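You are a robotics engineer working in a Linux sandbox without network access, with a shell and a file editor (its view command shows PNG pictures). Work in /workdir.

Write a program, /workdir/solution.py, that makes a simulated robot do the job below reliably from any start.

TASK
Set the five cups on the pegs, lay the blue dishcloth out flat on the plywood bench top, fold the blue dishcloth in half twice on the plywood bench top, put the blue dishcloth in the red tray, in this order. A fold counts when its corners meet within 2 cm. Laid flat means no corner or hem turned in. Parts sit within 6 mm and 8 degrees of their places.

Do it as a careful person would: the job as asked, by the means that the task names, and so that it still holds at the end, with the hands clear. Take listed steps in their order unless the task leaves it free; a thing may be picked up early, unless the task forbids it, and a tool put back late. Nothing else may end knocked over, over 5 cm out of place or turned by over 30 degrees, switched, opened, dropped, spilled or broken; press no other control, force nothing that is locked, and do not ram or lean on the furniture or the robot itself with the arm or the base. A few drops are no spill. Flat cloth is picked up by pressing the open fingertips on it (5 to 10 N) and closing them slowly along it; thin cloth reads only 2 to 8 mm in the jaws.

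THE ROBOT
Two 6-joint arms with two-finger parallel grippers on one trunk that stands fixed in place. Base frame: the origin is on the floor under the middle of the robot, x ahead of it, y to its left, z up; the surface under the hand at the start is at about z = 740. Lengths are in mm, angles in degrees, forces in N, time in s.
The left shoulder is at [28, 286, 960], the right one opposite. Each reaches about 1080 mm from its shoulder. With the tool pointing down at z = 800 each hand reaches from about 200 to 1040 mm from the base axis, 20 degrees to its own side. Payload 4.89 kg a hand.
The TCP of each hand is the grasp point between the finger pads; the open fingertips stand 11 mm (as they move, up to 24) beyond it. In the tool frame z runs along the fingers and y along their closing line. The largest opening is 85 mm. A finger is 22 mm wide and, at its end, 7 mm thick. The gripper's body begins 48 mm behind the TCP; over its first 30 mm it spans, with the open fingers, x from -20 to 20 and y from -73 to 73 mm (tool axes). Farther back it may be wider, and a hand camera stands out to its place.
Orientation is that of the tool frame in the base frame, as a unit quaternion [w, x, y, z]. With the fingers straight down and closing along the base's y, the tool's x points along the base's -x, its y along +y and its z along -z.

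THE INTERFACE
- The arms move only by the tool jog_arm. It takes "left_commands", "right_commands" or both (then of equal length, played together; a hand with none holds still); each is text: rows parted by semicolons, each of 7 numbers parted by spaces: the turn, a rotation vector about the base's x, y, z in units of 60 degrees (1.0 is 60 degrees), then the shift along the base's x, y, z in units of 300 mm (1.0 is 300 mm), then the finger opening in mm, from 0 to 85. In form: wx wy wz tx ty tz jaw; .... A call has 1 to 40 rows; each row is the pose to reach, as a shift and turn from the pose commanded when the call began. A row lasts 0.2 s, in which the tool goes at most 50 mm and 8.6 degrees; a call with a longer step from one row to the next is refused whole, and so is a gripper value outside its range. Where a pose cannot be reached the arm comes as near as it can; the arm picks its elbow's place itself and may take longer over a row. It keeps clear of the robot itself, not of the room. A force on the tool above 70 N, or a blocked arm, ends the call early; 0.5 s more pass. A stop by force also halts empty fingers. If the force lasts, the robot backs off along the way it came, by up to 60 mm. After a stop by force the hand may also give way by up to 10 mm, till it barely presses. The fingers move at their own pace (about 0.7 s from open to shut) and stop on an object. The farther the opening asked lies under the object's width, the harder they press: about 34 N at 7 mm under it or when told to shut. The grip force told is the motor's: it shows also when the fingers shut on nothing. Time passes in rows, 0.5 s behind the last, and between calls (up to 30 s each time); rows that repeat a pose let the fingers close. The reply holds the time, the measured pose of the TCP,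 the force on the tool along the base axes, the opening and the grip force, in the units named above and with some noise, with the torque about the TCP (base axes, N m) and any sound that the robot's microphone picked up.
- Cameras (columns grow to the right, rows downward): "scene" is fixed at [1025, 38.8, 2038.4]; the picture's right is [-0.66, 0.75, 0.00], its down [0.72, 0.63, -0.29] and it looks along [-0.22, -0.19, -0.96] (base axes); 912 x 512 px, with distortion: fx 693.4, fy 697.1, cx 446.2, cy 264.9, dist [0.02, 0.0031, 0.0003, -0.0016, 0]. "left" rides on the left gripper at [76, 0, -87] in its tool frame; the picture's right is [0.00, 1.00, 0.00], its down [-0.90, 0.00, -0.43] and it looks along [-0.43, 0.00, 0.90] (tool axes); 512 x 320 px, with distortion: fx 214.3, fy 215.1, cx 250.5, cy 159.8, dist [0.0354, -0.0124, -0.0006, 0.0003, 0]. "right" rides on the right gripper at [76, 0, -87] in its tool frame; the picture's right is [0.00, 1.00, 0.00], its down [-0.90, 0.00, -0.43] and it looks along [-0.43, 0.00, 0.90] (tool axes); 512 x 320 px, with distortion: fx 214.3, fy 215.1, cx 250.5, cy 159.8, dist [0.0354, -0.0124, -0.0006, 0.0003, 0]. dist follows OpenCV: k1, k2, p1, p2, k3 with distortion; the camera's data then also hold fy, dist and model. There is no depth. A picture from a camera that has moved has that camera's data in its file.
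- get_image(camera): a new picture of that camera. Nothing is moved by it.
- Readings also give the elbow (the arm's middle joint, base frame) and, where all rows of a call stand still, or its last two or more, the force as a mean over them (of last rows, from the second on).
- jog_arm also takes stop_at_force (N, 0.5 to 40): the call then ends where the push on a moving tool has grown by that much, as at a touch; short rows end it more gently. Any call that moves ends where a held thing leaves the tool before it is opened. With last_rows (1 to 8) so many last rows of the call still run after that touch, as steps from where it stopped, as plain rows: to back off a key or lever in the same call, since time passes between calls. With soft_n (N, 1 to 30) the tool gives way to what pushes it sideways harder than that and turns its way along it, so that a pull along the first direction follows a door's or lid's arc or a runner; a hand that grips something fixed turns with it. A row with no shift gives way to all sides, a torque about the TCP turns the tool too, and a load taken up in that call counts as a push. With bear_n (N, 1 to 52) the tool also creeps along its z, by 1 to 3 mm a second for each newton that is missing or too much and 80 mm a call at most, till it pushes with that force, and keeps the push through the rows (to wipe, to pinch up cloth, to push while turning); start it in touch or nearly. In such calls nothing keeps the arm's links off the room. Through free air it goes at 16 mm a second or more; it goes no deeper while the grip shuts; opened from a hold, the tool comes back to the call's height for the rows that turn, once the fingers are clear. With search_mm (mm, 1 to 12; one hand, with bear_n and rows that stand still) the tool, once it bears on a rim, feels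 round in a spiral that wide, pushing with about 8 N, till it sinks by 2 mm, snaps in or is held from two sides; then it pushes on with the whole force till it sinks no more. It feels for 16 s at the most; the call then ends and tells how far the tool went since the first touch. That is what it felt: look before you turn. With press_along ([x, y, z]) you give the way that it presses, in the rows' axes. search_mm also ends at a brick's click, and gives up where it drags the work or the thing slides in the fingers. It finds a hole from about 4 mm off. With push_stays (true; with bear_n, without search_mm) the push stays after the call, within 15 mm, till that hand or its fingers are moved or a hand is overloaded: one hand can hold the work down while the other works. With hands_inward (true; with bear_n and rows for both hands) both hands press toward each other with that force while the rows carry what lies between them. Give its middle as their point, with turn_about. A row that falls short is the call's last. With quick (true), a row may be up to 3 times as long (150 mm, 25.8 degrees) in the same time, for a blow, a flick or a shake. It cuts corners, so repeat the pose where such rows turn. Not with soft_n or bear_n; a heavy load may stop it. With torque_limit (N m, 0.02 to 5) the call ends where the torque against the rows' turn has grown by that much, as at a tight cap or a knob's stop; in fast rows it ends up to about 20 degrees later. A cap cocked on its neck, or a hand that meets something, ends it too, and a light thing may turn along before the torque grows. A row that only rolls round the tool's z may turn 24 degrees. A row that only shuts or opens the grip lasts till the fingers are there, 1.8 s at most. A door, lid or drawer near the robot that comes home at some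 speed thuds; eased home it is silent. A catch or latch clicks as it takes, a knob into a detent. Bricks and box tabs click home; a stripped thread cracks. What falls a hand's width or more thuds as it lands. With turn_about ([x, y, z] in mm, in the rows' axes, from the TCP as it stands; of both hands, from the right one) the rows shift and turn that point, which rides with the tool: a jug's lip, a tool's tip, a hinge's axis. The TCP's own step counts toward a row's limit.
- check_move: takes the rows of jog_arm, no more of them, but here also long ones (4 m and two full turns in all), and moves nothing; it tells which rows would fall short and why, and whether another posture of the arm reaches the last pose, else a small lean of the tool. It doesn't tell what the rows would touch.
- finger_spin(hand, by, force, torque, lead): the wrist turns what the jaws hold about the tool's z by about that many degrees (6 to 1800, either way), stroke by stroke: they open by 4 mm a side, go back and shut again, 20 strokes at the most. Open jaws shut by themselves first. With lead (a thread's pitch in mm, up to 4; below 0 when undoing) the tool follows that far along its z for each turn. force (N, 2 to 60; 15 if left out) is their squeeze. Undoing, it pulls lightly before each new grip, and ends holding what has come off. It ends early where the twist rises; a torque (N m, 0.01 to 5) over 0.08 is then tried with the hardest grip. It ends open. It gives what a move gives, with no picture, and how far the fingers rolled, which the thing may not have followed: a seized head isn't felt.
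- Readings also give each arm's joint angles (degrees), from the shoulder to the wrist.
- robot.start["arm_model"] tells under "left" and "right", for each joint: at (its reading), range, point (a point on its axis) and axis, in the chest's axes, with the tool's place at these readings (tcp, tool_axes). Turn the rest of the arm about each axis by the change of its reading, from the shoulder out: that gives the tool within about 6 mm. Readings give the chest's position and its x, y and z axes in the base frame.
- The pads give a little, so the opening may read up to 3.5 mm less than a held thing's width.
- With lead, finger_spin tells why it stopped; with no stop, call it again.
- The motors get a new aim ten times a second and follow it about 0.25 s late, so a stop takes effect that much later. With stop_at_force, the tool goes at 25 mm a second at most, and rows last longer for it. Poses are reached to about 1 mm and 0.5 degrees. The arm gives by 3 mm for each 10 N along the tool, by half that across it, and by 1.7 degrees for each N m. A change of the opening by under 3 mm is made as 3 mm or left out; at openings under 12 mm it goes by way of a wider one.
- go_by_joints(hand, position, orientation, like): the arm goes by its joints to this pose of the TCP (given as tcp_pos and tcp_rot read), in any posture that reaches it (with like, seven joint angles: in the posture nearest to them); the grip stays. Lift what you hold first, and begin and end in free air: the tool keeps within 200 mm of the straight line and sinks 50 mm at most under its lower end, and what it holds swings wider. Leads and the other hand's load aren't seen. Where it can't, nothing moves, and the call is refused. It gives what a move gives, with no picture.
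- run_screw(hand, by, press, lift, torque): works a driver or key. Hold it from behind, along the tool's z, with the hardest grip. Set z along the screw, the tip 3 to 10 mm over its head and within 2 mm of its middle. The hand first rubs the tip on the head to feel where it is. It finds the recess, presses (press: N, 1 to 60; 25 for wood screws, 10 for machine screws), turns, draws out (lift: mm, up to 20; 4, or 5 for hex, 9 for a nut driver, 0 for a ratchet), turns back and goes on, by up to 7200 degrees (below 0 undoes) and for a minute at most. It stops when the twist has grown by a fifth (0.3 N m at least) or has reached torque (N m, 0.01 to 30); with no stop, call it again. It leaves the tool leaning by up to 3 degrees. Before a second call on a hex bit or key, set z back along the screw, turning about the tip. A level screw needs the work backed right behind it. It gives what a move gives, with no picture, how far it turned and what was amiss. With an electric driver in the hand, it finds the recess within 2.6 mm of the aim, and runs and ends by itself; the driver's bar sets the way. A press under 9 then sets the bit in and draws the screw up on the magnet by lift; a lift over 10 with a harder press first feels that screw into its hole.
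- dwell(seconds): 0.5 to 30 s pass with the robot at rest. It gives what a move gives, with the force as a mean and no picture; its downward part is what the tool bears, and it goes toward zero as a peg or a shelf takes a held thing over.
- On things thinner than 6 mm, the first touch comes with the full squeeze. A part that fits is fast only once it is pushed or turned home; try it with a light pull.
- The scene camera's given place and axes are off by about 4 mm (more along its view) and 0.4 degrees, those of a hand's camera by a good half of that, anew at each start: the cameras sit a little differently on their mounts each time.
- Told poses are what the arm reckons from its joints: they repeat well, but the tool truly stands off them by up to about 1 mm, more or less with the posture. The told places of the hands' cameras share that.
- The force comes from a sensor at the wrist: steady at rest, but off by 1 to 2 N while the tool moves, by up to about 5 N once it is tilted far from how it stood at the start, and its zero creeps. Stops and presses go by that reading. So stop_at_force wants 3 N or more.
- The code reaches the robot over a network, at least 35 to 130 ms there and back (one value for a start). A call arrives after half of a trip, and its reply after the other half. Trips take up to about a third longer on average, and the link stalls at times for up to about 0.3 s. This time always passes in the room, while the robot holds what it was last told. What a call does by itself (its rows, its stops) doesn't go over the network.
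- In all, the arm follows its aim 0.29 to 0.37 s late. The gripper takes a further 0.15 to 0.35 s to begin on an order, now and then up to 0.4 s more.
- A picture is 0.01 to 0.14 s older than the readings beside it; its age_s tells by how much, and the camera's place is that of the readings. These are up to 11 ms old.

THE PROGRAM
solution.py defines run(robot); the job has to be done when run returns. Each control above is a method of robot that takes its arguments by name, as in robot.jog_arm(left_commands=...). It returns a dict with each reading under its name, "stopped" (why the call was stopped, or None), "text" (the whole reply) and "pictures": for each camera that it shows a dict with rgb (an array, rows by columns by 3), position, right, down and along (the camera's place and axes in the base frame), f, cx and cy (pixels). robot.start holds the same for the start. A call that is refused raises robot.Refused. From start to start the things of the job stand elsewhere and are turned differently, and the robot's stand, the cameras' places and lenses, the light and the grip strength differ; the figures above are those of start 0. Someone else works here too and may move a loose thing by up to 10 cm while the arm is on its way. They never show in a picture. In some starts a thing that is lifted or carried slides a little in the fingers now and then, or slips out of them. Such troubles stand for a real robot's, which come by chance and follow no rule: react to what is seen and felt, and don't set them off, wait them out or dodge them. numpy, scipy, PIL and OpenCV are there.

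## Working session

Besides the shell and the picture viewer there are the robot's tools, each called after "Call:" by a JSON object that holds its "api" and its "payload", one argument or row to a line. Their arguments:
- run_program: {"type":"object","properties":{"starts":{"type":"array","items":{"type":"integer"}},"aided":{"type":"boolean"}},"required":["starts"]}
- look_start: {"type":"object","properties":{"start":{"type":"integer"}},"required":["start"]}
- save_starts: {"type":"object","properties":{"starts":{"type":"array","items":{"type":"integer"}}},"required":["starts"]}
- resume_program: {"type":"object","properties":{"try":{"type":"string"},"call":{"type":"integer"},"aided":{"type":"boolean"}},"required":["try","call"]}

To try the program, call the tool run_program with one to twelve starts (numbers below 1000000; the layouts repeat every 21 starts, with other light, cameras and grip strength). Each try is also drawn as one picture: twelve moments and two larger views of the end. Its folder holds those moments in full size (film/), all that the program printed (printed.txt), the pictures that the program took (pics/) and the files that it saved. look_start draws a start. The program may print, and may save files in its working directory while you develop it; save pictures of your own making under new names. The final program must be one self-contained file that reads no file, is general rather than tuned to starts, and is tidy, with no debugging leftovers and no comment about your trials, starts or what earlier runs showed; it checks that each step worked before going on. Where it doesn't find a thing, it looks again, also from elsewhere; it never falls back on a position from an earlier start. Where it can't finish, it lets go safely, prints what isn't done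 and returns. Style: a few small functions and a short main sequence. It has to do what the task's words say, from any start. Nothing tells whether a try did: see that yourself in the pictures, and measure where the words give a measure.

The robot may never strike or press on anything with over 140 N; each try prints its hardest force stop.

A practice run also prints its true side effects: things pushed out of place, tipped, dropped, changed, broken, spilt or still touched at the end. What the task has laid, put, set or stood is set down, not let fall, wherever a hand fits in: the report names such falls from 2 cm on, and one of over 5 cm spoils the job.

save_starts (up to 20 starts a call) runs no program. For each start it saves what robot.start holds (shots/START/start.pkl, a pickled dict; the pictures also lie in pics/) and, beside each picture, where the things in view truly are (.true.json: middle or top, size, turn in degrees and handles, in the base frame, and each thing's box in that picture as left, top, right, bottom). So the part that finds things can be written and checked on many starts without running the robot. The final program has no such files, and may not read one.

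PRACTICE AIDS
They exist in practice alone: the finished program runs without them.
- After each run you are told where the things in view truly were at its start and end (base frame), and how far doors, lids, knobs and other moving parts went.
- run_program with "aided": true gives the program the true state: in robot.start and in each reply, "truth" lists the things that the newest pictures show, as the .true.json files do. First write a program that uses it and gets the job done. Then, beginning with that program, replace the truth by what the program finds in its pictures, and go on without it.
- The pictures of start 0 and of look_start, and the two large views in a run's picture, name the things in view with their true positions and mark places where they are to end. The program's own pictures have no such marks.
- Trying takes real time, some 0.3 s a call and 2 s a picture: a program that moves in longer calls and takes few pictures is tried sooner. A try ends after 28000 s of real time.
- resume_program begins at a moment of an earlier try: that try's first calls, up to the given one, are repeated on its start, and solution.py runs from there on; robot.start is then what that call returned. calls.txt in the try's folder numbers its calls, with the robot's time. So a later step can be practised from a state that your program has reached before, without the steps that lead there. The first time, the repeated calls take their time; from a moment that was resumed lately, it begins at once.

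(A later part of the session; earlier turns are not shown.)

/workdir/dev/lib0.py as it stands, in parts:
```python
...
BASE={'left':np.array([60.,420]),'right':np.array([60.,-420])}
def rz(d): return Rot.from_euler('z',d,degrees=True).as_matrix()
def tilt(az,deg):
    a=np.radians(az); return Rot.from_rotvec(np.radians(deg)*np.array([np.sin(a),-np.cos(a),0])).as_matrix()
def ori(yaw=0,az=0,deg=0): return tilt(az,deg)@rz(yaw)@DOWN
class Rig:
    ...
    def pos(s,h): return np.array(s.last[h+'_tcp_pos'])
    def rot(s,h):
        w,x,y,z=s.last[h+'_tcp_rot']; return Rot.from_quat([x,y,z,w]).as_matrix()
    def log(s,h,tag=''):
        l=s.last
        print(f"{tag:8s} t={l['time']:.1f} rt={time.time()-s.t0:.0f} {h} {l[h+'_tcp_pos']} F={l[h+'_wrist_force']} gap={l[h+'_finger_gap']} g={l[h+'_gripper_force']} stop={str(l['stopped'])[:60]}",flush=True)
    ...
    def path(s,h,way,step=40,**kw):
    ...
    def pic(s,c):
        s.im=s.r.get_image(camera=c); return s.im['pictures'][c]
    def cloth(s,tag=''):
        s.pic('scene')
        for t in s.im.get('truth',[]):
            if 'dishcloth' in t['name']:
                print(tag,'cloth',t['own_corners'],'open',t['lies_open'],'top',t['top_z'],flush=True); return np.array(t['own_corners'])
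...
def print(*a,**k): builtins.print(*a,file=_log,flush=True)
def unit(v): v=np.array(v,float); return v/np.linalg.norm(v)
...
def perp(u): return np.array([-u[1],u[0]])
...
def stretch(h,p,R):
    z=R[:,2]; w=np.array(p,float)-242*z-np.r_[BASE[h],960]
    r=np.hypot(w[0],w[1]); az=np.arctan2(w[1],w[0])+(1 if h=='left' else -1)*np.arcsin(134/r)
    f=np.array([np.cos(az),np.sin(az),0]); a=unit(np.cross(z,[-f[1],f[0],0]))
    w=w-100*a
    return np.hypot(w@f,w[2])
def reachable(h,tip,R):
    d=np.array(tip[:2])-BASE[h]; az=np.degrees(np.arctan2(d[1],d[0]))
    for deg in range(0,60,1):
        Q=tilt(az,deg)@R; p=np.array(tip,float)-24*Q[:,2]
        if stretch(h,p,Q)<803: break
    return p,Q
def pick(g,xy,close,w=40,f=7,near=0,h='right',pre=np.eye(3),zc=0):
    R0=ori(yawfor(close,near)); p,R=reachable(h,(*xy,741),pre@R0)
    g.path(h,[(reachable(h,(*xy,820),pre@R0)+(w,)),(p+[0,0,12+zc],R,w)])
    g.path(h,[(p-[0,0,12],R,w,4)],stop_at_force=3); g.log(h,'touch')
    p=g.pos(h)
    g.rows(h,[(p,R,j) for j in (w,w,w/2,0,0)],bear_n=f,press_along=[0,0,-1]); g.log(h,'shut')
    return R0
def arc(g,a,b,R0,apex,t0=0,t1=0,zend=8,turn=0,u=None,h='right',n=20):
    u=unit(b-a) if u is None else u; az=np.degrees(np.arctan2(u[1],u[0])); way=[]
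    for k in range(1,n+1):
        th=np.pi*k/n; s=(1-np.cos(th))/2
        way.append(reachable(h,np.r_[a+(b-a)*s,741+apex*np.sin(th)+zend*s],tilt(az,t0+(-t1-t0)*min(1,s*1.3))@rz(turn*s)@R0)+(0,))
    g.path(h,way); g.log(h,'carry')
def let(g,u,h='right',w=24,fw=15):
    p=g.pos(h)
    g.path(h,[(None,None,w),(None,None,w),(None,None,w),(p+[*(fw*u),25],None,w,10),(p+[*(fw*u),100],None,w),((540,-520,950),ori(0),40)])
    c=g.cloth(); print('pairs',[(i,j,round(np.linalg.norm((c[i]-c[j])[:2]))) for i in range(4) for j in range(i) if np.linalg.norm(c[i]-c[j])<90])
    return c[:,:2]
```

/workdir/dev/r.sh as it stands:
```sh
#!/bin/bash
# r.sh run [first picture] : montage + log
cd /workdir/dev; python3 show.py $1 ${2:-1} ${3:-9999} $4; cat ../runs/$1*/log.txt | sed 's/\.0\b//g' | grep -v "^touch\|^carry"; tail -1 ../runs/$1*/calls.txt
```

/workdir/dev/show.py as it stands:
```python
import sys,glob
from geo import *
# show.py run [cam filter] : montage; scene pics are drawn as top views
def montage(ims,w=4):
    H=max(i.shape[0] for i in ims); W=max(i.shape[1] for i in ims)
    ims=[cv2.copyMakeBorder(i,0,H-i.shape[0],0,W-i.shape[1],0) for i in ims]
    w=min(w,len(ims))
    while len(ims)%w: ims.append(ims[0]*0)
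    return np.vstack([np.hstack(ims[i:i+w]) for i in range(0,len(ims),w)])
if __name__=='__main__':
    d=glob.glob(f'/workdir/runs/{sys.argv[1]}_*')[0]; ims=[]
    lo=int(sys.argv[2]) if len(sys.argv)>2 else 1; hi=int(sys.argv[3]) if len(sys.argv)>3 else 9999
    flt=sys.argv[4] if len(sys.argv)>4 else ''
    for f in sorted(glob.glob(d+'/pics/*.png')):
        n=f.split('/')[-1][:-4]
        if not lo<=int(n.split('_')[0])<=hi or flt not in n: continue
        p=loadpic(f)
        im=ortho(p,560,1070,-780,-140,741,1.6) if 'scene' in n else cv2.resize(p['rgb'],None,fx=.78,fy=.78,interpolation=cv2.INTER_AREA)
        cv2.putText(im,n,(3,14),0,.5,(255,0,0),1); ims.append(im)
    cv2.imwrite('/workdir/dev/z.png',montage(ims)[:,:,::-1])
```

Call:
{"api": "resume_program", "payload": {
  "try": "011_start14",
  "call": 93,
  "aided": true
}}

```text
start 14: the program ran to its end; ended at 307 s after 20 calls; force stops 0; side effects: none; picture: runs/012_start14/film.png
truly, at the start (base frame, mm): cup drainer middle [723.0, -99.0, 761.0], turned -92.0 degrees; green dosing cup middle [780.0, 202.0, 760.0], turned -180.0 degrees; green dosing cup middle [640.0, -15.0, 760.0], turned 157.0 degrees; green dosing cup middle [636.0, -117.0, 760.0], turned 170.0 degrees; green dosing cup middle [638.0, -197.0, 760.0], turned -165.0 degrees; green dosing cup middle [663.0, -283.0, 760.0], turned -143.0 degrees; blue dishcloth middle [929.0, -295.0, 758.0], its own corners [[879.0, -240.0, 741.0], [873.0, -370.0, 742.0], [950.0, -396.0, 741.0], [980.0, -167.0, 741.0]], 34% lying open; plywood bench top top [888.0, -286.0, 740.0], turned -90.0 degrees; cloth tray top [896.0, -45.0, 744.0], turned -90.0 degrees; white squeeze bottle middle [748.0, 140.0, 778.0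], turned -82.0 degrees; purple tip cap middle [663.0, 237.0, 748.0], turned -180.0 degrees; pink nozzle middle [728.0, 227.0, 757.0], turned -180.0 degrees; purple squeeze bottle middle [838.0, 140.0, 778.0], turned -101.0 degrees; black tip cap middle [663.0, 292.0, 748.0], turned -180.0 degrees; white nozzle middle [728.0, 289.0, 757.0], turned 180.0 degrees; white tip cap middle [663.0, 347.0, 748.0], turned -180.0 degrees
truly, at the end (base frame, mm): cup drainer middle [723.0, -99.0, 761.0], turned -92.0 degrees; green dosing cup middle [780.0, 202.0, 760.0], turned -180.0 degrees; green dosing cup middle [640.0, -15.0, 760.0], turned 157.0 degrees; green dosing cup middle [636.0, -117.0, 760.0], turned 170.0 degrees; green dosing cup middle [638.0, -197.0, 760.0], turned -165.0 degrees; green dosing cup middle [723.0, -98.0, 772.0], turned -142.0 degrees; blue dishcloth middle [693.0, -492.0, 746.0], its own corners [[701.0, -335.0, 741.0], [564.0, -595.0, 744.0], [666.0, -570.0, 742.0], [682.0, -354.0, 758.0]], 44% lying open; plywood bench top top [888.0, -286.0, 740.0], turned -90.0 degrees; cloth tray top [896.0, -45.0, 744.0], turned -90.0 degrees; white squeeze bottle middle [748.0, 140.0, 778.0], turned -82.0 degrees; purple tip cap middle [663.0, 237.0, 748.0], turned -180.0 degrees; pink nozzle middle [728.0, 227.0, 757.0], turned -180.0 degrees; purple squeeze bottle middle [838.0, 140.0, 778.0], turned -101.0 degrees; black tip cap middle [663.0, 292.0, 748.0], turned -180.0 degrees; yellow t-shirt middle [744.0, -735.0, 764.0], its own corners (two of the hem, then the upper outer ends) [[737.0, -705.0, 741.0], [725.0, -727.0, 741.0], [768.0, -784.0, 741.0], [664.0, -719.0, 747.0]], the middle of its top edge [805.0, -734.0, 750.0], 23% lying open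; white nozzle middle [728.0, 289.0, 757.0], turned 180.0 degrees
```

```bash
/workdir/dev/r.sh 012 125
```

```text
 cloth [[686, -283, 741], [645, -566, 744], [922, -604, 755], [963, -323, 741]] open 0.94 top 755
shut     t=258.4 rt=14 right [914.6, -588.6, 764.6] F=[-0.7, 0.1, 6.9] gap=3.2 g=4.8 stop=None
 cloth [[689, -285, 741], [652, -573, 744], [748, -528, 750], [966, -358, 741]] open 0.73 top 776
pairs []
shut     t=280.7 rt=40 right [954.4, -370.4, 764.6] F=[-1.7, 0.1, 7.3] gap=3.2 g=8.9 stop=None
 cloth [[672, -275, 742], [660, -566, 743], [748, -501, 743], [679, -285, 760]] open 0.45 top 768
pairs [(3, 0, 12)]
shut     t=297.9 rt=65 right [753.7, -471.7, 767.9] F=[1.2, 0.7, 7] gap=3.2 g=37.1 stop=None
 cloth [[701, -335, 741], [564, -595, 744], [666, -570, 742], [682, -354, 758]] open 0.44 top 765
pairs [(3, 0, 27)]
113 307.2 s get_image
```

View /workdir/dev/z.png

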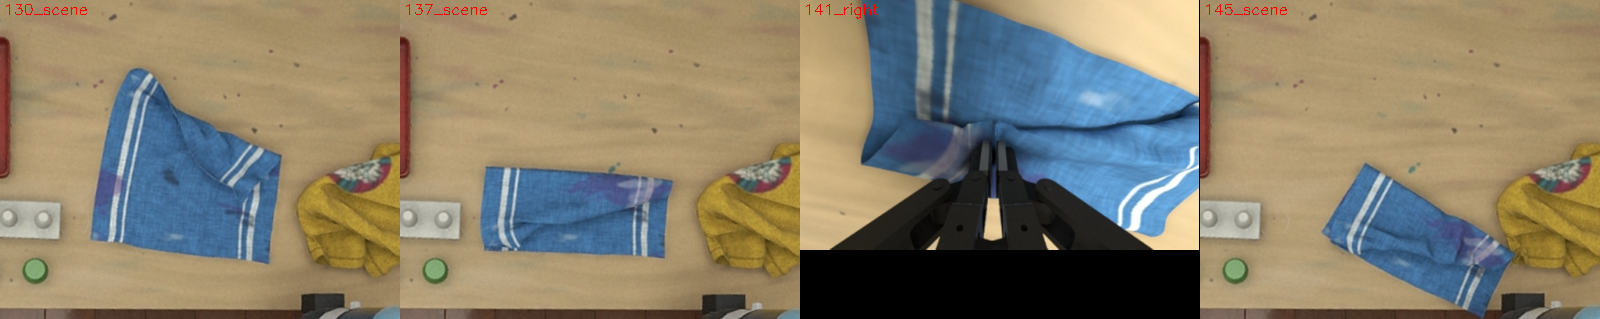

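```bash
cd /workdir/dev; cat >> lib0.py <<'E'
def rows2(g,tr,**kw):
    n=len(next(iter(tr.values())))
    for i in range(0,n,40):
        a={}
        for h,rows in tr.items():
            p0,R0=g.pos(h),g.rot(h)
            a[h+'_commands']=';'.join(' '.join(f'{v:.5f}' for v in (*(Rot.from_matrix(R@R0.T).as_rotvec(degrees=True)/60),*((p-p0)/300),j)) for p,R,j in rows[i:i+40])
            g.jaw[h]=rows[min(i+39,n-1)][2]
        g.last=g.r.jog_arm(**a,**kw)
        if g.last['stopped']: break
    for h in tr: g.log(h,'two')
def path2(g,way,step=20,**kw):
    cur={h:(g.pos(h),g.rot(h)) for h in way[0]}; tr={h:[] for h in cur}
    for w in way:
        v={h:Rot.from_matrix(w[h][1]@cur[h][1].T).as_rotvec() for h in cur}
        n=int(max(max(1,np.ceil(np.linalg.norm(w[h][0]-cur[h][0])/step),np.ceil(np.degrees(np.linalg.norm(v[h]))/7)) for h in cur))
        for h in cur:
            p,R=cur[h]; tr[h]+=[(p+(w[h][0]-p)*k/n,Rot.from_rotvec(v[h]*k/n).as_matrix()@R,w[h][2]) for k in range(1,n+1)]
            cur[h]=w[h][:2]
    rows2(g,tr,**kw)
def level(h,xy,close):
    d=np.array(xy)-BASE[h]; n=perp(unit(close)); n*=np.sign(n@d); az=np.degrees(np.arctan2(n[1],n[0]))
    R0=ori(az)
    for deg in range(0,50):
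        R=tilt(az,deg)@R0
        if stretch(h,np.r_[xy,800]-24*R[:,2],R)<800: break
    return R
def pick2(g,h,xy,R,w=40,f=7):
    p=np.r_[xy,741+11*np.hypot(*R[:2,2])]-24*R[:,2]
    g.path(h,[(p+[0,0,150],R,w),(p+[0,0,12],R,w)] if 0 else [reachable(h,(*xy,880),R)+(w,),(p+[0,0,50],R,w),(p+[0,0,12],R,w)])
    g.path(h,[(p-[0,0,12],R,w,4)],stop_at_force=3); g.log(h,'touch')
    p=g.pos(h)
    g.rows(h,[(p,R,j) for j in (w,w,w/2,0,0)],bear_n=f,press_along=[0,0,-1]); g.log(h,'shut')
def pairs(g):
    c=g.cloth(); print('pairs',[(i,j,round(np.linalg.norm((c[i]-c[j])))) for i in range(4) for j in range(i) if np.linalg.norm(c[i]-c[j])<90]); return c[:,:2]
E
cat > e10.py <<'E'
def run(robot):
    g=Rig(robot)
    c=g.cloth()[:,:2]; u=unit(c[2]-c[1]); v=unit(c[0]-c[1])
    iu,iv=10,14
    P={'left':c[0]+iu*u-iv*v,'right':c[1]+iu*u+iv*v}
    R={h:level(h,P[h],u) for h in P}
    for h in P: pick2(g,h,P[h],R[h]); g.pic(h)
    D=np.linalg.norm(P['left']-P['right'])
    R={h:rz(8)@R[h] for h in P}
    def at(x,z,j=0): return {h:reachable(h,(x,-440+s*D/2,741+z),R[h])+(j,) for h,s in(('left',1),('right',-1))}
    path2(g,[{h:reachable(h,(*P[h],780),R[h])+(0,) for h in P},at(640,200),at(600,320)],25); g.cloth('hang'); g.pic('left'); g.pic('right')
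    path2(g,[at(595,285),at(625,255),at(735,150)],15); g.cloth('half'); g.pic('left'); g.pic('right')
    path2(g,[at(720,120),at(660,50)],15); c=g.cloth('near')[:,:2]; g.pic('left'); g.pic('right')
    Q={'left':c[3]+[iu+8,-iv],'right':c[2]+[iu+8,iv]}
    def to(dx,z,j): return {h:reachable(h,(Q[h][0]+dx,Q[h][1],741+z),R[h])+(j,) for h in Q}
    path2(g,[to(15,18,0),to(0,8,0)],10); pairs(g)
    path2(g,[to(0,8,24)]*3+[to(-10,30,24),to(-10,120,24)],20)
    path2(g,[{'left':(np.array([550,100,1000.]),ori(0),40),'right':(np.array([540,-520,950.]),ori(0),40)}],45); pairs(g)
    g.path('right',[((690,-440,870),ori(0,180,20),85)]); g.pic('right')
E
cat lib0.py e10.py > ../solution.py
```

```text
(no output)
```

Call:
{"api": "resume_program", "payload": {
  "try": "011_start14",
  "call": 93,
  "aided": true
}}

```text
start 14: the program ran to its end; ended at 294 s after 28 calls; force stops 0; side effects: none; picture: runs/013_start14/film.png
truly, at the start (base frame, mm): cup drainer middle [723.0, -99.0, 761.0], turned -92.0 degrees; green dosing cup middle [780.0, 202.0, 760.0], turned -180.0 degrees; green dosing cup middle [640.0, -15.0, 760.0], turned 157.0 degrees; green dosing cup middle [636.0, -117.0, 760.0], turned 170.0 degrees; green dosing cup middle [638.0, -197.0, 760.0], turned -165.0 degrees; green dosing cup middle [663.0, -283.0, 760.0], turned -143.0 degrees; blue dishcloth middle [929.0, -295.0, 758.0], its own corners [[879.0, -240.0, 741.0], [873.0, -370.0, 742.0], [950.0, -396.0, 741.0], [980.0, -167.0, 741.0]], 34% lying open; plywood bench top top [888.0, -286.0, 740.0], turned -90.0 degrees; cloth tray top [896.0, -45.0, 744.0], turned -90.0 degrees; white squeeze bottle middle [748.0, 140.0, 778.0], turned -82.0 degrees; purple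 tip cap middle [663.0, 237.0, 748.0], turned -180.0 degrees; pink nozzle middle [728.0, 227.0, 757.0], turned -180.0 degrees; purple squeeze bottle middle [838.0, 140.0, 778.0], turned -101.0 degrees; black tip cap middle [663.0, 292.0, 748.0], turned -180.0 degrees; white nozzle middle [728.0, 289.0, 757.0], turned 180.0 degrees; white tip cap middle [663.0, 347.0, 748.0], turned -180.0 degrees
truly, at the end (base frame, mm): cup drainer middle [723.0, -99.0, 761.0], turned -92.0 degrees; green dosing cup middle [780.0, 202.0, 760.0], turned -180.0 degrees; green dosing cup middle [640.0, -15.0, 760.0], turned 157.0 degrees; green dosing cup middle [636.0, -117.0, 760.0], turned 170.0 degrees; green dosing cup middle [638.0, -197.0, 760.0], turned -165.0 degrees; green dosing cup middle [723.0, -98.0, 772.0], turned -142.0 degrees; blue dishcloth middle [672.0, -446.0, 743.0], its own corners [[623.0, -301.0, 743.0], [615.0, -594.0, 748.0], [600.0, -592.0, 741.0], [606.0, -302.0, 753.0]], 52% lying open; plywood bench top top [888.0, -286.0, 740.0], turned -90.0 degrees; cloth tray top [896.0, -45.0, 744.0], turned -90.0 degrees; white squeeze bottle middle [748.0, 140.0, 778.0], turned -82.0 degrees; purple tip cap middle [663.0, 237.0, 748.0], turned -180.0 degrees; yellow t-shirt middle [744.0, -735.0, 764.0], its own corners (two of the hem, then the upper outer ends) [[737.0, -705.0, 741.0], [725.0, -727.0, 741.0], [768.0, -784.0, 741.0], [664.0, -718.0, 747.0]], the middle of its top edge [805.0, -734.0, 750.0], 23% lying open; pink nozzle middle [728.0, 227.0, 757.0], turned -180.0 degrees; black tip cap middle [663.0, 292.0, 748.0], turned -180.0 degrees; white nozzle middle [728.0, 289.0, 757.0], turned 180.0 degrees; purple squeeze bottle middle [838.0, 140.0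, 778.0], turned -101.0 degrees
```

```bash
/workdir/dev/r.sh 013 125
```

```text
 cloth [[686, -283, 741], [645, -566, 744], [922, -604, 755], [963, -323, 741]] open 0.94 top 755
shut     t=259.4 rt=16 left [696.5, -290.5, 766.6] F=[1, -0.3, 6.9] gap=2.7 g=8.7 stop=None
shut     t=272.4 rt=35 right [658.2, -553.6, 765.1] F=[1.1, 1.3, 6.9] gap=2.7 g=8.9 stop=None
two      t=276.4 rt=42 left [600, -302.8, 1083.3] F=[0, -0.2, 0.1] gap=2.4 g=8.6 stop=None
two      t=276.4 rt=42 right [598.7, -568.7, 1081.4] F=[0.6, 0, 0.3] gap=2.7 g=8.1 stop=None
hang cloth [[600, -298, 1057], [598, -585, 1059], [629, -582, 796], [594, -298, 799]] open 0.13 top 1073
two      t=280.6 rt=51 left [731.9, -301.3, 912.4] F=[0.6, 0.7, 0.7] gap=2.4 g=8.3 stop=None
two      t=280.6 rt=51 right [735.5, -569.5, 914.5] F=[0, 0.2, 0.2] gap=2.7 g=7.8 stop=None
half cloth [[735, -299, 886], [735, -586, 892], [609, -594, 741], [609, -302, 752]] open 0.49 top 906
two      t=283.6 rt=58 left [660.4, -303.2, 813.3] F=[0.6, 0.4, 0.4] gap=2.4 g=8.4 stop=None
two      t=283.6 rt=58 right [659.8, -569.1, 815.4] F=[0.3, -0.2, 0.4] gap=2.7 g=8.1 stop=None
near cloth [[660, -297, 788], [660, -586, 793], [609, -594, 741], [610, -302, 753]] open 0.5 top 807
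two      t=285.6 rt=64 left [628.1, -308.1, 772.5] F=[0.4, 0.4, 0.9] gap=2.4 g=8 stop=None
two      t=285.6 rt=64 right [627, -579.6, 773] F=[0.8, 0, 0.2] gap=2.7 g=7.9 stop=None
 cloth [[628, -303, 747], [627, -596, 750], [605, -593, 741], [612, -306, 760]] open 0.52 top 764
pairs [(2, 1, 24), (3, 0, 21)]
two      t=288.3 rt=69 left [617.9, -308.3, 882.7] F=[0.5, 0.5, 0.5] gap=23.6 g=0 stop=None
two      t=288.3 rt=69 right [616.3, -580.1, 884.5] F=[0.7, -0.2, 0] gap=23.6 g=0.1 stop=None
two      t=291.8 rt=71 left [550.4, 100.3, 1000.7] F=[-0.1, -0.2, -0.8] gap=40.5 g=0 stop=None
two      t=291.8 rt=71 right [540.7, -520.1, 950.3] F=[0.7, -0.5, 0.2] gap=39.6 g=0.1 stop=None
 cloth [[623, -301, 743], [615, -594, 748], [600, -592, 741], [606, -302, 753]] open 0.52 top 761
pairs [(2, 1, 17), (3, 0, 20)]
121 294.4 s get_image
```

View /workdir/dev/z.png

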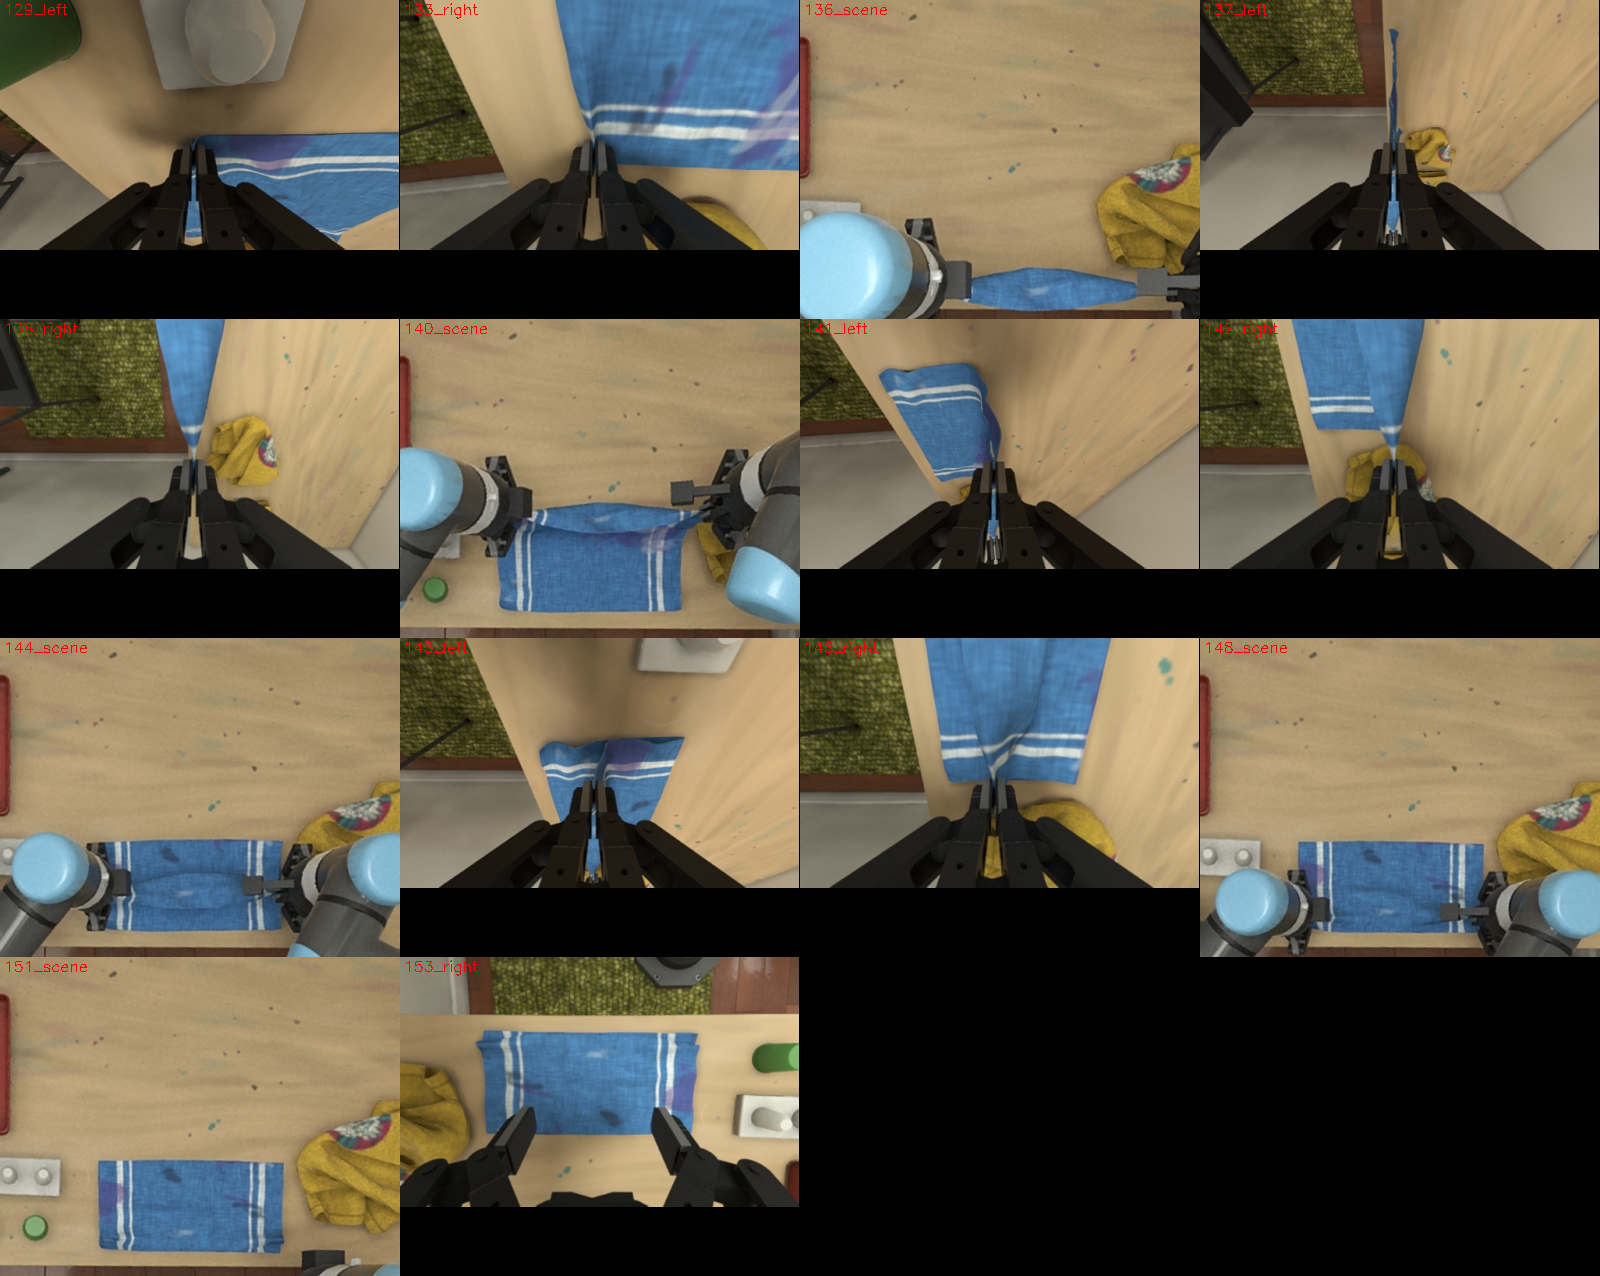

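```bash
cd /workdir/dev; sed -n 108,116p ../runs/013*/calls.txt | tr '\n' ';'; cat > e11.py <<'E'
def run(robot):
    g=Rig(robot); c=g.cloth()[:,:2]; R={h:g.rot(h) for h in BASE}
    Q={'left':c[3]+[2,-5],'right':c[2]+[2,16]}
    def to(dx,z,j): return {h:reachable(h,(Q[h][0]+dx,Q[h][1],741+z),R[h])+(j,) for h in Q}
    path2(g,[to(15,18,0),to(0,8,0)],10); pairs(g)
    path2(g,[to(0,8,30)]*3+[to(0,30,30),to(0,120,30)],20)
    path2(g,[{'left':(np.array([550,100,1000.]),ori(0),40),'right':(np.array([540,-520,950.]),ori(0),40)}],45); c=pairs(g)
    h='right'; u=unit(c[0]-c[1]); v=np.array([u[1],-u[0]])
    a=(c[1]+c[2])/2+55*v+10*u; b=(c[0]+c[3])/2+55*v
    R0=pick(g,a,u,w=44); g.pic(h); arc(g,a,(a+b)/2,R0,0,n=1) if 0 else None
    arc(g,a,b,R0,110,t1=25,u=u,zend=12); g.pic(h); c=let(g,u,fw=5)
    g.path('right',[((690,-380,870),ori(0,180,20),85)]); g.pic('right')
E
cat lib0.py e11.py > ../solution.py
```

```text
108 280.6 s get_image;109 280.7 s get_image;110 280.8 s get_image;111 283.6 s jog_arm;112 283.6 s get_image;113 283.7 s get_image;114 283.7 s get_image;115 285.6 s jog_arm;116 285.6 s get_image;
```

Call:
{"api": "resume_program", "payload": {
  "try": "013_start14",
  "call": 111,
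  "aided": true
}}

```text
start 14: the program ran to its end; ended at 310 s after 16 calls; force stops 0; side effects: none; picture: runs/014_start14/film.png
truly, at the start (base frame, mm): cup drainer middle [723.0, -99.0, 761.0], turned -92.0 degrees; green dosing cup middle [780.0, 202.0, 760.0], turned -180.0 degrees; green dosing cup middle [640.0, -15.0, 760.0], turned 157.0 degrees; green dosing cup middle [636.0, -117.0, 760.0], turned 170.0 degrees; green dosing cup middle [638.0, -197.0, 760.0], turned -165.0 degrees; green dosing cup middle [663.0, -283.0, 760.0], turned -143.0 degrees; blue dishcloth middle [929.0, -295.0, 758.0], its own corners [[879.0, -240.0, 741.0], [873.0, -370.0, 742.0], [950.0, -396.0, 741.0], [980.0, -167.0, 741.0]], 34% lying open; plywood bench top top [888.0, -286.0, 740.0], turned -90.0 degrees; cloth tray top [896.0, -45.0, 744.0], turned -90.0 degrees; white squeeze bottle middle [748.0, 140.0, 778.0], turned -82.0 degrees; purple tip cap middle [663.0, 237.0, 748.0], turned -180.0 degrees; pink nozzle middle [728.0, 227.0, 757.0], turned -180.0 degrees; purple squeeze bottle middle [838.0, 140.0, 778.0], turned -101.0 degrees; black tip cap middle [663.0, 292.0, 748.0], turned -180.0 degrees; white nozzle middle [728.0, 289.0, 757.0], turned 180.0 degrees; white tip cap middle [663.0, 347.0, 748.0], turned -180.0 degrees
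truly, at the end (base frame, mm): cup drainer middle [723.0, -99.0, 761.0], turned -92.0 degrees; green dosing cup middle [780.0, 202.0, 760.0], turned -180.0 degrees; green dosing cup middle [640.0, -15.0, 760.0], turned 157.0 degrees; green dosing cup middle [636.0, -117.0, 760.0], turned 170.0 degrees; green dosing cup middle [638.0, -197.0, 760.0], turned -165.0 degrees; green dosing cup middle [723.0, -98.0, 772.0], turned -142.0 degrees; blue dishcloth middle [659.0, -356.0, 750.0], its own corners [[608.0, -316.0, 742.0], [624.0, -229.0, 753.0], [633.0, -284.0, 762.0], [596.0, -323.0, 742.0]], 29% lying open; plywood bench top top [888.0, -286.0, 740.0], turned -90.0 degrees; cloth tray top [896.0, -45.0, 744.0], turned -90.0 degrees; white squeeze bottle middle [748.0, 140.0, 778.0], turned -82.0 degrees; purple tip cap middle [663.0, 237.0, 748.0], turned -180.0 degrees; pink nozzle middle [728.0, 227.0, 757.0], turned -180.0 degrees; black tip cap middle [663.0, 292.0, 748.0], turned -180.0 degrees; white nozzle middle [728.0, 289.0, 757.0], turned 180.0 degrees; purple squeeze bottle middle [838.0, 140.0, 778.0], turned -101.0 degrees; white tip cap middle [663.0, 347.0, 748.0], turned -180.0 degrees
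```

```bash
/workdir/dev/r.sh 014 148
```

```text
 cloth [[660, -297, 788], [660, -586, 793], [609, -594, 741], [610, -302, 753]] open 0.5 top 807
two      t=285.7 rt=6 left [611.7, -299.1, 772.3] F=[0.5, -1.7, 1.1] gap=2.4 g=8.7 stop=None
two      t=285.7 rt=6 right [610.7, -577.2, 772.9] F=[0.4, 1.7, 0] gap=2.7 g=8.3 stop=None
 cloth [[612, -294, 746], [610, -594, 750], [605, -593, 741], [602, -303, 749]] open 0.47 top 764
pairs [(2, 1, 10), (3, 0, 14)]
two      t=288.4 rt=10 left [612.5, -298.9, 883] F=[0.3, 0.7, 0.7] gap=29.6 g=0 stop=None
two      t=288.4 rt=10 right [610.9, -578.5, 884.6] F=[0.5, 0.2, -0.1] gap=29.6 g=0.1 stop=None
two      t=291.8 rt=12 left [549.3, 100, 1000.1] F=[-0.2, -0.5, -0.9] gap=40.5 g=0 stop=None
two      t=291.8 rt=12 right [540.8, -520.3, 951] F=[0.5, -0.5, -0.4] gap=39.6 g=0.1 stop=None
 cloth [[613, -295, 742], [595, -590, 741], [605, -592, 741], [602, -301, 748]] open 0.48 top 758
pairs [(2, 1, 10), (3, 0, 14)]
shut     t=298.6 rt=20 right [655.7, -584.3, 765.5] F=[-0.4, 1.1, 7.2] gap=2.7 g=37.7 stop=None
 cloth [[608, -316, 742], [624, -229, 753], [633, -284, 762], [596, -323, 742]] open 0.29 top 787
pairs [(1, 0, 88), (2, 0, 41), (2, 1, 56), (3, 0, 14), (3, 2, 54)]
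127 310.4 s get_image
```

View /workdir/dev/z.png

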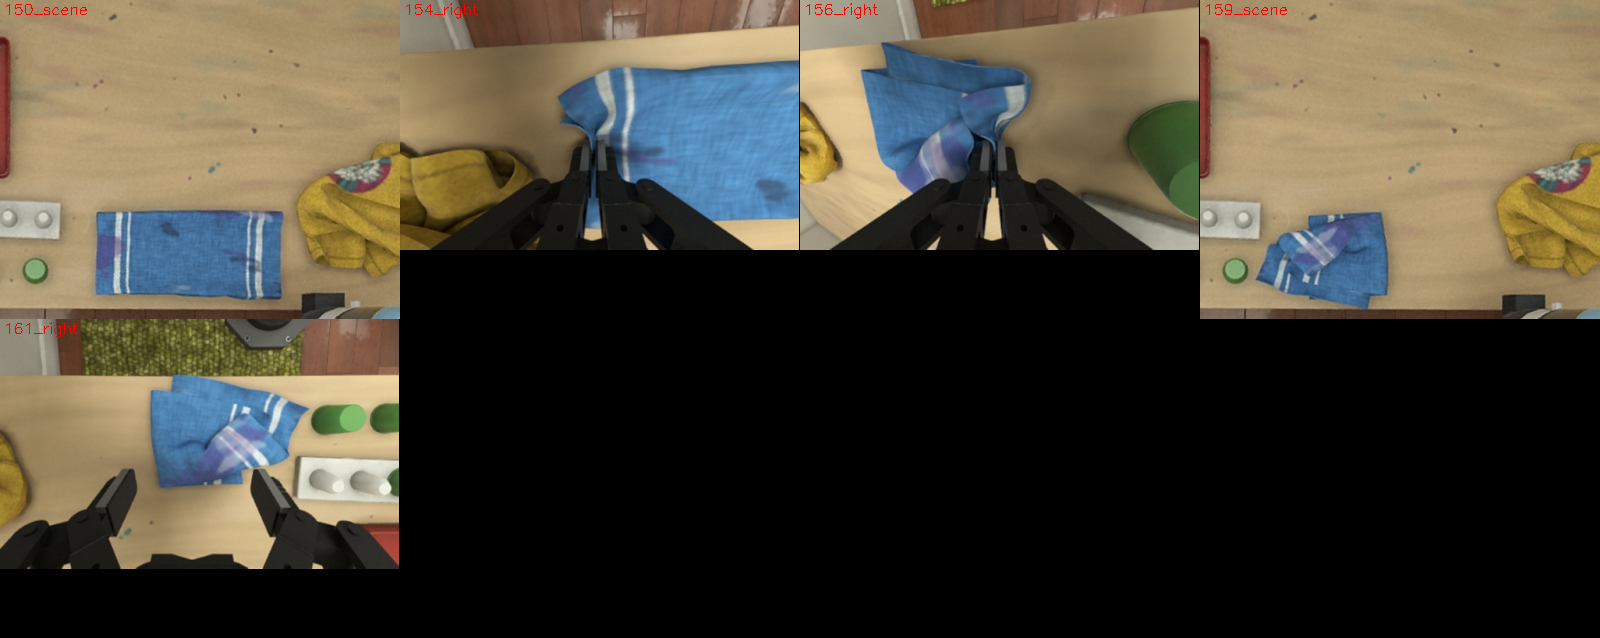

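```bash
cd /workdir/dev; sed -n 116,121p ../runs/014*/calls.txt | tr '\n' ';'; cat > e12.py <<'E'
def run(robot):
    g=Rig(robot); c=g.cloth()[:,:2]
    h='right'; u=unit(c[0]-c[1]); v=np.array([u[1],-u[0]])
    e=(c[1]+c[2])/2+55*v; a=e+22*u
    R0=pick(g,a,u,w=52,pre=tilt(90,-4)); g.pic(h)
    P=lambda s,z,j=0:reachable(h,np.r_[e+20*v+s*u,741+z],R0)+(j,)
    g.path(h,[P(22,40)],15); g.cloth('lift'); g.pic(h)
    g.path(h,[P(60,200),P(40,310)],25); g.cloth('hang'); g.pic(h)
    g.path(h,[P(30,280),P(60,245),P(165,140)],15); g.cloth('half'); g.pic(h)
    g.path(h,[P(150,110),P(90,45)],15); c=g.cloth('near'); g.pic(h)
    s=(c[0,:2]-e)@u
    g.path(h,[P(s+25,20),P(s+12,10)],15); g.pic(h)
    c=let(g,u,fw=0,w=44)
    g.path('right',[((690,-500,870),ori(0,180,20),85)]); g.pic('right')
E
cat lib0.py e12.py > ../solution.py
```

```text
116 291.8 s jog_arm;117 291.9 s get_image;118 294.1 s jog_arm;119 295.7 s jog_arm;120 298.6 s jog_arm;121 298.6 s get_image;
```

Call:
{"api": "resume_program", "payload": {
  "try": "014_start14",
  "call": 116,
  "aided": true
}}

```text
start 14: the program ran to its end; ended at 317 s after 23 calls; force stops 0; side effects: none; picture: runs/015_start14/film.png
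truly, at the start (base frame, mm): cup drainer middle [723.0, -99.0, 761.0], turned -92.0 degrees; green dosing cup middle [780.0, 202.0, 760.0], turned -180.0 degrees; green dosing cup middle [640.0, -15.0, 760.0], turned 157.0 degrees; green dosing cup middle [636.0, -117.0, 760.0], turned 170.0 degrees; green dosing cup middle [638.0, -197.0, 760.0], turned -165.0 degrees; green dosing cup middle [663.0, -283.0, 760.0], turned -143.0 degrees; blue dishcloth middle [929.0, -295.0, 758.0], its own corners [[879.0, -240.0, 741.0], [873.0, -370.0, 742.0], [950.0, -396.0, 741.0], [980.0, -167.0, 741.0]], 34% lying open; plywood bench top top [888.0, -286.0, 740.0], turned -90.0 degrees; cloth tray top [896.0, -45.0, 744.0], turned -90.0 degrees; white squeeze bottle middle [748.0, 140.0, 778.0], turned -82.0 degrees; purple tip cap middle [663.0, 237.0, 748.0], turned -180.0 degrees; pink nozzle middle [728.0, 227.0, 757.0], turned -180.0 degrees; purple squeeze bottle middle [838.0, 140.0, 778.0], turned -101.0 degrees; black tip cap middle [663.0, 292.0, 748.0], turned -180.0 degrees; white nozzle middle [728.0, 289.0, 757.0], turned 180.0 degrees; white tip cap middle [663.0, 347.0, 748.0], turned -180.0 degrees
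truly, at the end (base frame, mm): cup drainer middle [723.0, -99.0, 761.0], turned -92.0 degrees; green dosing cup middle [780.0, 202.0, 760.0], turned -180.0 degrees; green dosing cup middle [640.0, -15.0, 760.0], turned 157.0 degrees; green dosing cup middle [636.0, -117.0, 760.0], turned 170.0 degrees; green dosing cup middle [638.0, -197.0, 760.0], turned -165.0 degrees; green dosing cup middle [723.0, -98.0, 772.0], turned -142.0 degrees; blue dishcloth middle [711.0, -492.0, 755.0], its own corners [[622.0, -537.0, 745.0], [642.0, -533.0, 743.0], [692.0, -527.0, 745.0], [707.0, -557.0, 749.0]], 26% lying open; plywood bench top top [888.0, -286.0, 740.0], turned -90.0 degrees; cloth tray top [896.0, -45.0, 744.0], turned -90.0 degrees; yellow t-shirt middle [744.0, -735.0, 764.0], its own corners (two of the hem, then the upper outer ends) [[737.0, -705.0, 741.0], [725.0, -727.0, 741.0], [768.0, -784.0, 741.0], [664.0, -719.0, 747.0]], the middle of its top edge [805.0, -734.0, 750.0], 23% lying open; white squeeze bottle middle [748.0, 140.0, 778.0], turned -82.0 degrees; purple tip cap middle [663.0, 237.0, 748.0], turned -180.0 degrees; pink nozzle middle [728.0, 227.0, 757.0], turned -180.0 degrees; black tip cap middle [663.0, 292.0, 748.0], turned -180.0 degrees; white nozzle middle [728.0, 289.0, 757.0], turned 180.0 degrees; purple squeeze bottle middle [838.0, 140.0, 778.0], turned -101.0 degrees
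```

```bash
/workdir/dev/r.sh 015 151 999 right
```

```text
 cloth [[613, -295, 742], [595, -590, 741], [605, -592, 741], [602, -301, 748]] open 0.48 top 758
shut     t=298.5 rt=9 right [656.7, -570.8, 766.6] F=[0.4, 1, 7.1] gap=2 g=37.9 stop=None
lift cloth [[611, -331, 744], [644, -613, 751], [616, -614, 741], [603, -325, 750]] open 0.47 top 790
hang cloth [[640, -579, 795], [637, -583, 1013], [724, -572, 871], [723, -530, 741]] open 0.14 top 1063
half cloth [[627, -537, 754], [652, -467, 846], [716, -531, 758], [703, -548, 741]] open 0.25 top 892
near cloth [[628, -537, 754], [650, -532, 747], [697, -528, 747], [707, -556, 749]] open 0.26 top 805
 cloth [[622, -537, 745], [642, -533, 743], [692, -527, 745], [707, -557, 749]] open 0.26 top 795
pairs [(1, 0, 20), (2, 0, 71), (2, 1, 50), (3, 0, 87), (3, 1, 69), (3, 2, 34)]
139 317.0 s get_image
```

View /workdir/dev/z.png

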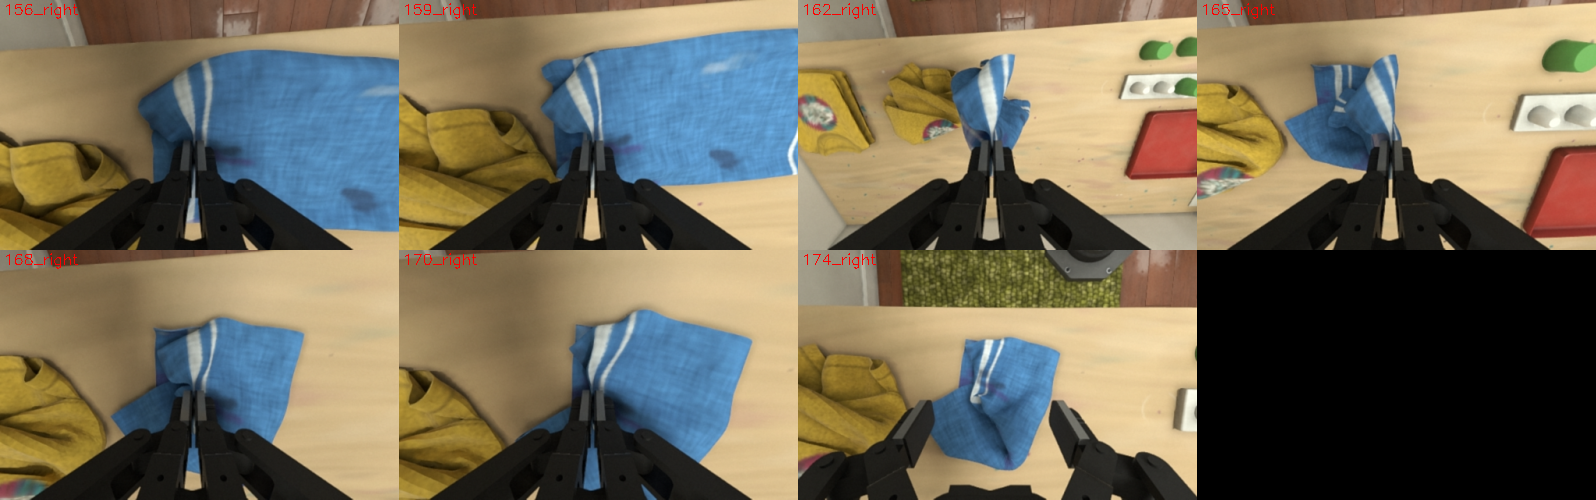

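```bash
cd /workdir/dev; cat > e13.py <<'E'
def run(robot):
    g=Rig(robot); c=g.cloth()[:,:2]
    h='right'; u=unit(c[0]-c[1]); v=np.array([u[1],-u[0]])
    for e,uu,tl,w,ins in (((c[1]+c[2])/2+45*v,u,4,52,18),((c[0]+c[3])/2+45*v,-u,10,52,18)):
        e=e+0
        a=e+ins*uu
        R0=pick(g,a,u,w=w,pre=tilt(90*np.sign(uu[1]),tl)); g.pic(h)
        p=g.pos(h)
        g.path(h,[(p+[0,0,70],None,0)],15); g.cloth('lift'); g.pic(h); g.log(h)
        g.path(h,[(p+[0,0,8],None,0)],15); c2=let(g,u,fw=0,w=w)
E
cat lib0.py e13.py > ../solution.py
```

```text
(no output)
```

Call:
{"api": "resume_program", "payload": {
  "try": "014_start14",
  "call": 116,
  "aided": true
}}

```text
start 14: the program ran to its end; ended at 325 s after 21 calls; force stops 0; side effects: none; picture: runs/016_start14/film.png
truly, at the start (base frame, mm): cup drainer middle [723.0, -99.0, 761.0], turned -92.0 degrees; green dosing cup middle [780.0, 202.0, 760.0], turned -180.0 degrees; green dosing cup middle [640.0, -15.0, 760.0], turned 157.0 degrees; green dosing cup middle [636.0, -117.0, 760.0], turned 170.0 degrees; green dosing cup middle [638.0, -197.0, 760.0], turned -165.0 degrees; green dosing cup middle [663.0, -283.0, 760.0], turned -143.0 degrees; blue dishcloth middle [929.0, -295.0, 758.0], its own corners [[879.0, -240.0, 741.0], [873.0, -370.0, 742.0], [950.0, -396.0, 741.0], [980.0, -167.0, 741.0]], 34% lying open; plywood bench top top [888.0, -286.0, 740.0], turned -90.0 degrees; cloth tray top [896.0, -45.0, 744.0], turned -90.0 degrees; white squeeze bottle middle [748.0, 140.0, 778.0], turned -82.0 degrees; purple tip cap middle [663.0, 237.0, 748.0], turned -180.0 degrees; pink nozzle middle [728.0, 227.0, 757.0], turned -180.0 degrees; purple squeeze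 bottle middle [838.0, 140.0, 778.0], turned -101.0 degrees; black tip cap middle [663.0, 292.0, 748.0], turned -180.0 degrees; white nozzle middle [728.0, 289.0, 757.0], turned 180.0 degrees; white tip cap middle [663.0, 347.0, 748.0], turned -180.0 degrees
truly, at the end (base frame, mm): cup drainer middle [723.0, -99.0, 761.0], turned -92.0 degrees; green dosing cup middle [780.0, 202.0, 760.0], turned -180.0 degrees; green dosing cup middle [640.0, -15.0, 760.0], turned 157.0 degrees; green dosing cup middle [636.0, -117.0, 760.0], turned 170.0 degrees; green dosing cup middle [638.0, -197.0, 760.0], turned -165.0 degrees; green dosing cup middle [723.0, -98.0, 772.0], turned -142.0 degrees; blue dishcloth middle [660.0, -474.0, 744.0], its own corners [[610.0, -328.0, 742.0], [597.0, -619.0, 743.0], [617.0, -610.0, 741.0], [599.0, -332.0, 747.0]], 48% lying open; plywood bench top top [888.0, -286.0, 740.0], turned -90.0 degrees; cloth tray top [896.0, -45.0, 744.0], turned -90.0 degrees; white squeeze bottle middle [748.0, 140.0, 778.0], turned -82.0 degrees; purple tip cap middle [663.0, 237.0, 748.0], turned -180.0 degrees; pink nozzle middle [728.0, 227.0, 757.0], turned -180.0 degrees; black tip cap middle [663.0, 292.0, 748.0], turned -180.0 degrees; yellow t-shirt middle [744.0, -735.0, 764.0], its own corners (two of the hem, then the upper outer ends) [[737.0, -705.0, 741.0], [725.0, -727.0, 741.0], [768.0, -784.0, 741.0], [664.0, -719.0, 747.0]], the middle of its top edge [805.0, -734.0, 750.0], 23% lying open; white nozzle middle [728.0, 289.0, 757.0], turned 180.0 degrees; purple squeeze bottle middle [838.0, 140.0, 778.0], turned -101.0 degrees
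```

```bash
/workdir/dev/r.sh 016 151 999 right
```

```text
 cloth [[613, -295, 742], [595, -590, 741], [605, -592, 741], [602, -301, 748]] open 0.48 top 758
shut     t=302.7 rt=23 right [646.1, -576.5, 764.9] F=[2.2, 1.3, 6.9] gap=4.1 g=12.5 stop=None
lift cloth [[611, -328, 742], [607, -563, 846], [612, -579, 813], [599, -332, 747]] open 0.42 top 846
         t=304.4 rt=29 right [645.2, -577, 832.6] F=[0.4, -0.1, -0.4] gap=4.1 g=12.6 stop=None
 cloth [[611, -328, 742], [597, -619, 743], [617, -610, 741], [599, -332, 747]] open 0.48 top 765
pairs [(2, 1, 22), (3, 0, 13)]
shut     t=317.2 rt=46 right [650.9, -314.2, 763.6] F=[-1, -0.6, 6.3] gap=0 g=29.4 stop=None
lift cloth [[610, -328, 742], [597, -619, 743], [617, -610, 741], [599, -332, 747]] open 0.48 top 765
         t=318.9 rt=49 right [650.7, -314.2, 831.4] F=[0.2, -0.7, 0.2] gap=0 g=29.9 stop=None
 cloth [[610, -328, 742], [597, -619, 743], [617, -610, 741], [599, -332, 747]] open 0.48 top 765
pairs [(2, 1, 22), (3, 0, 12)]
137 325.0 s get_image
```

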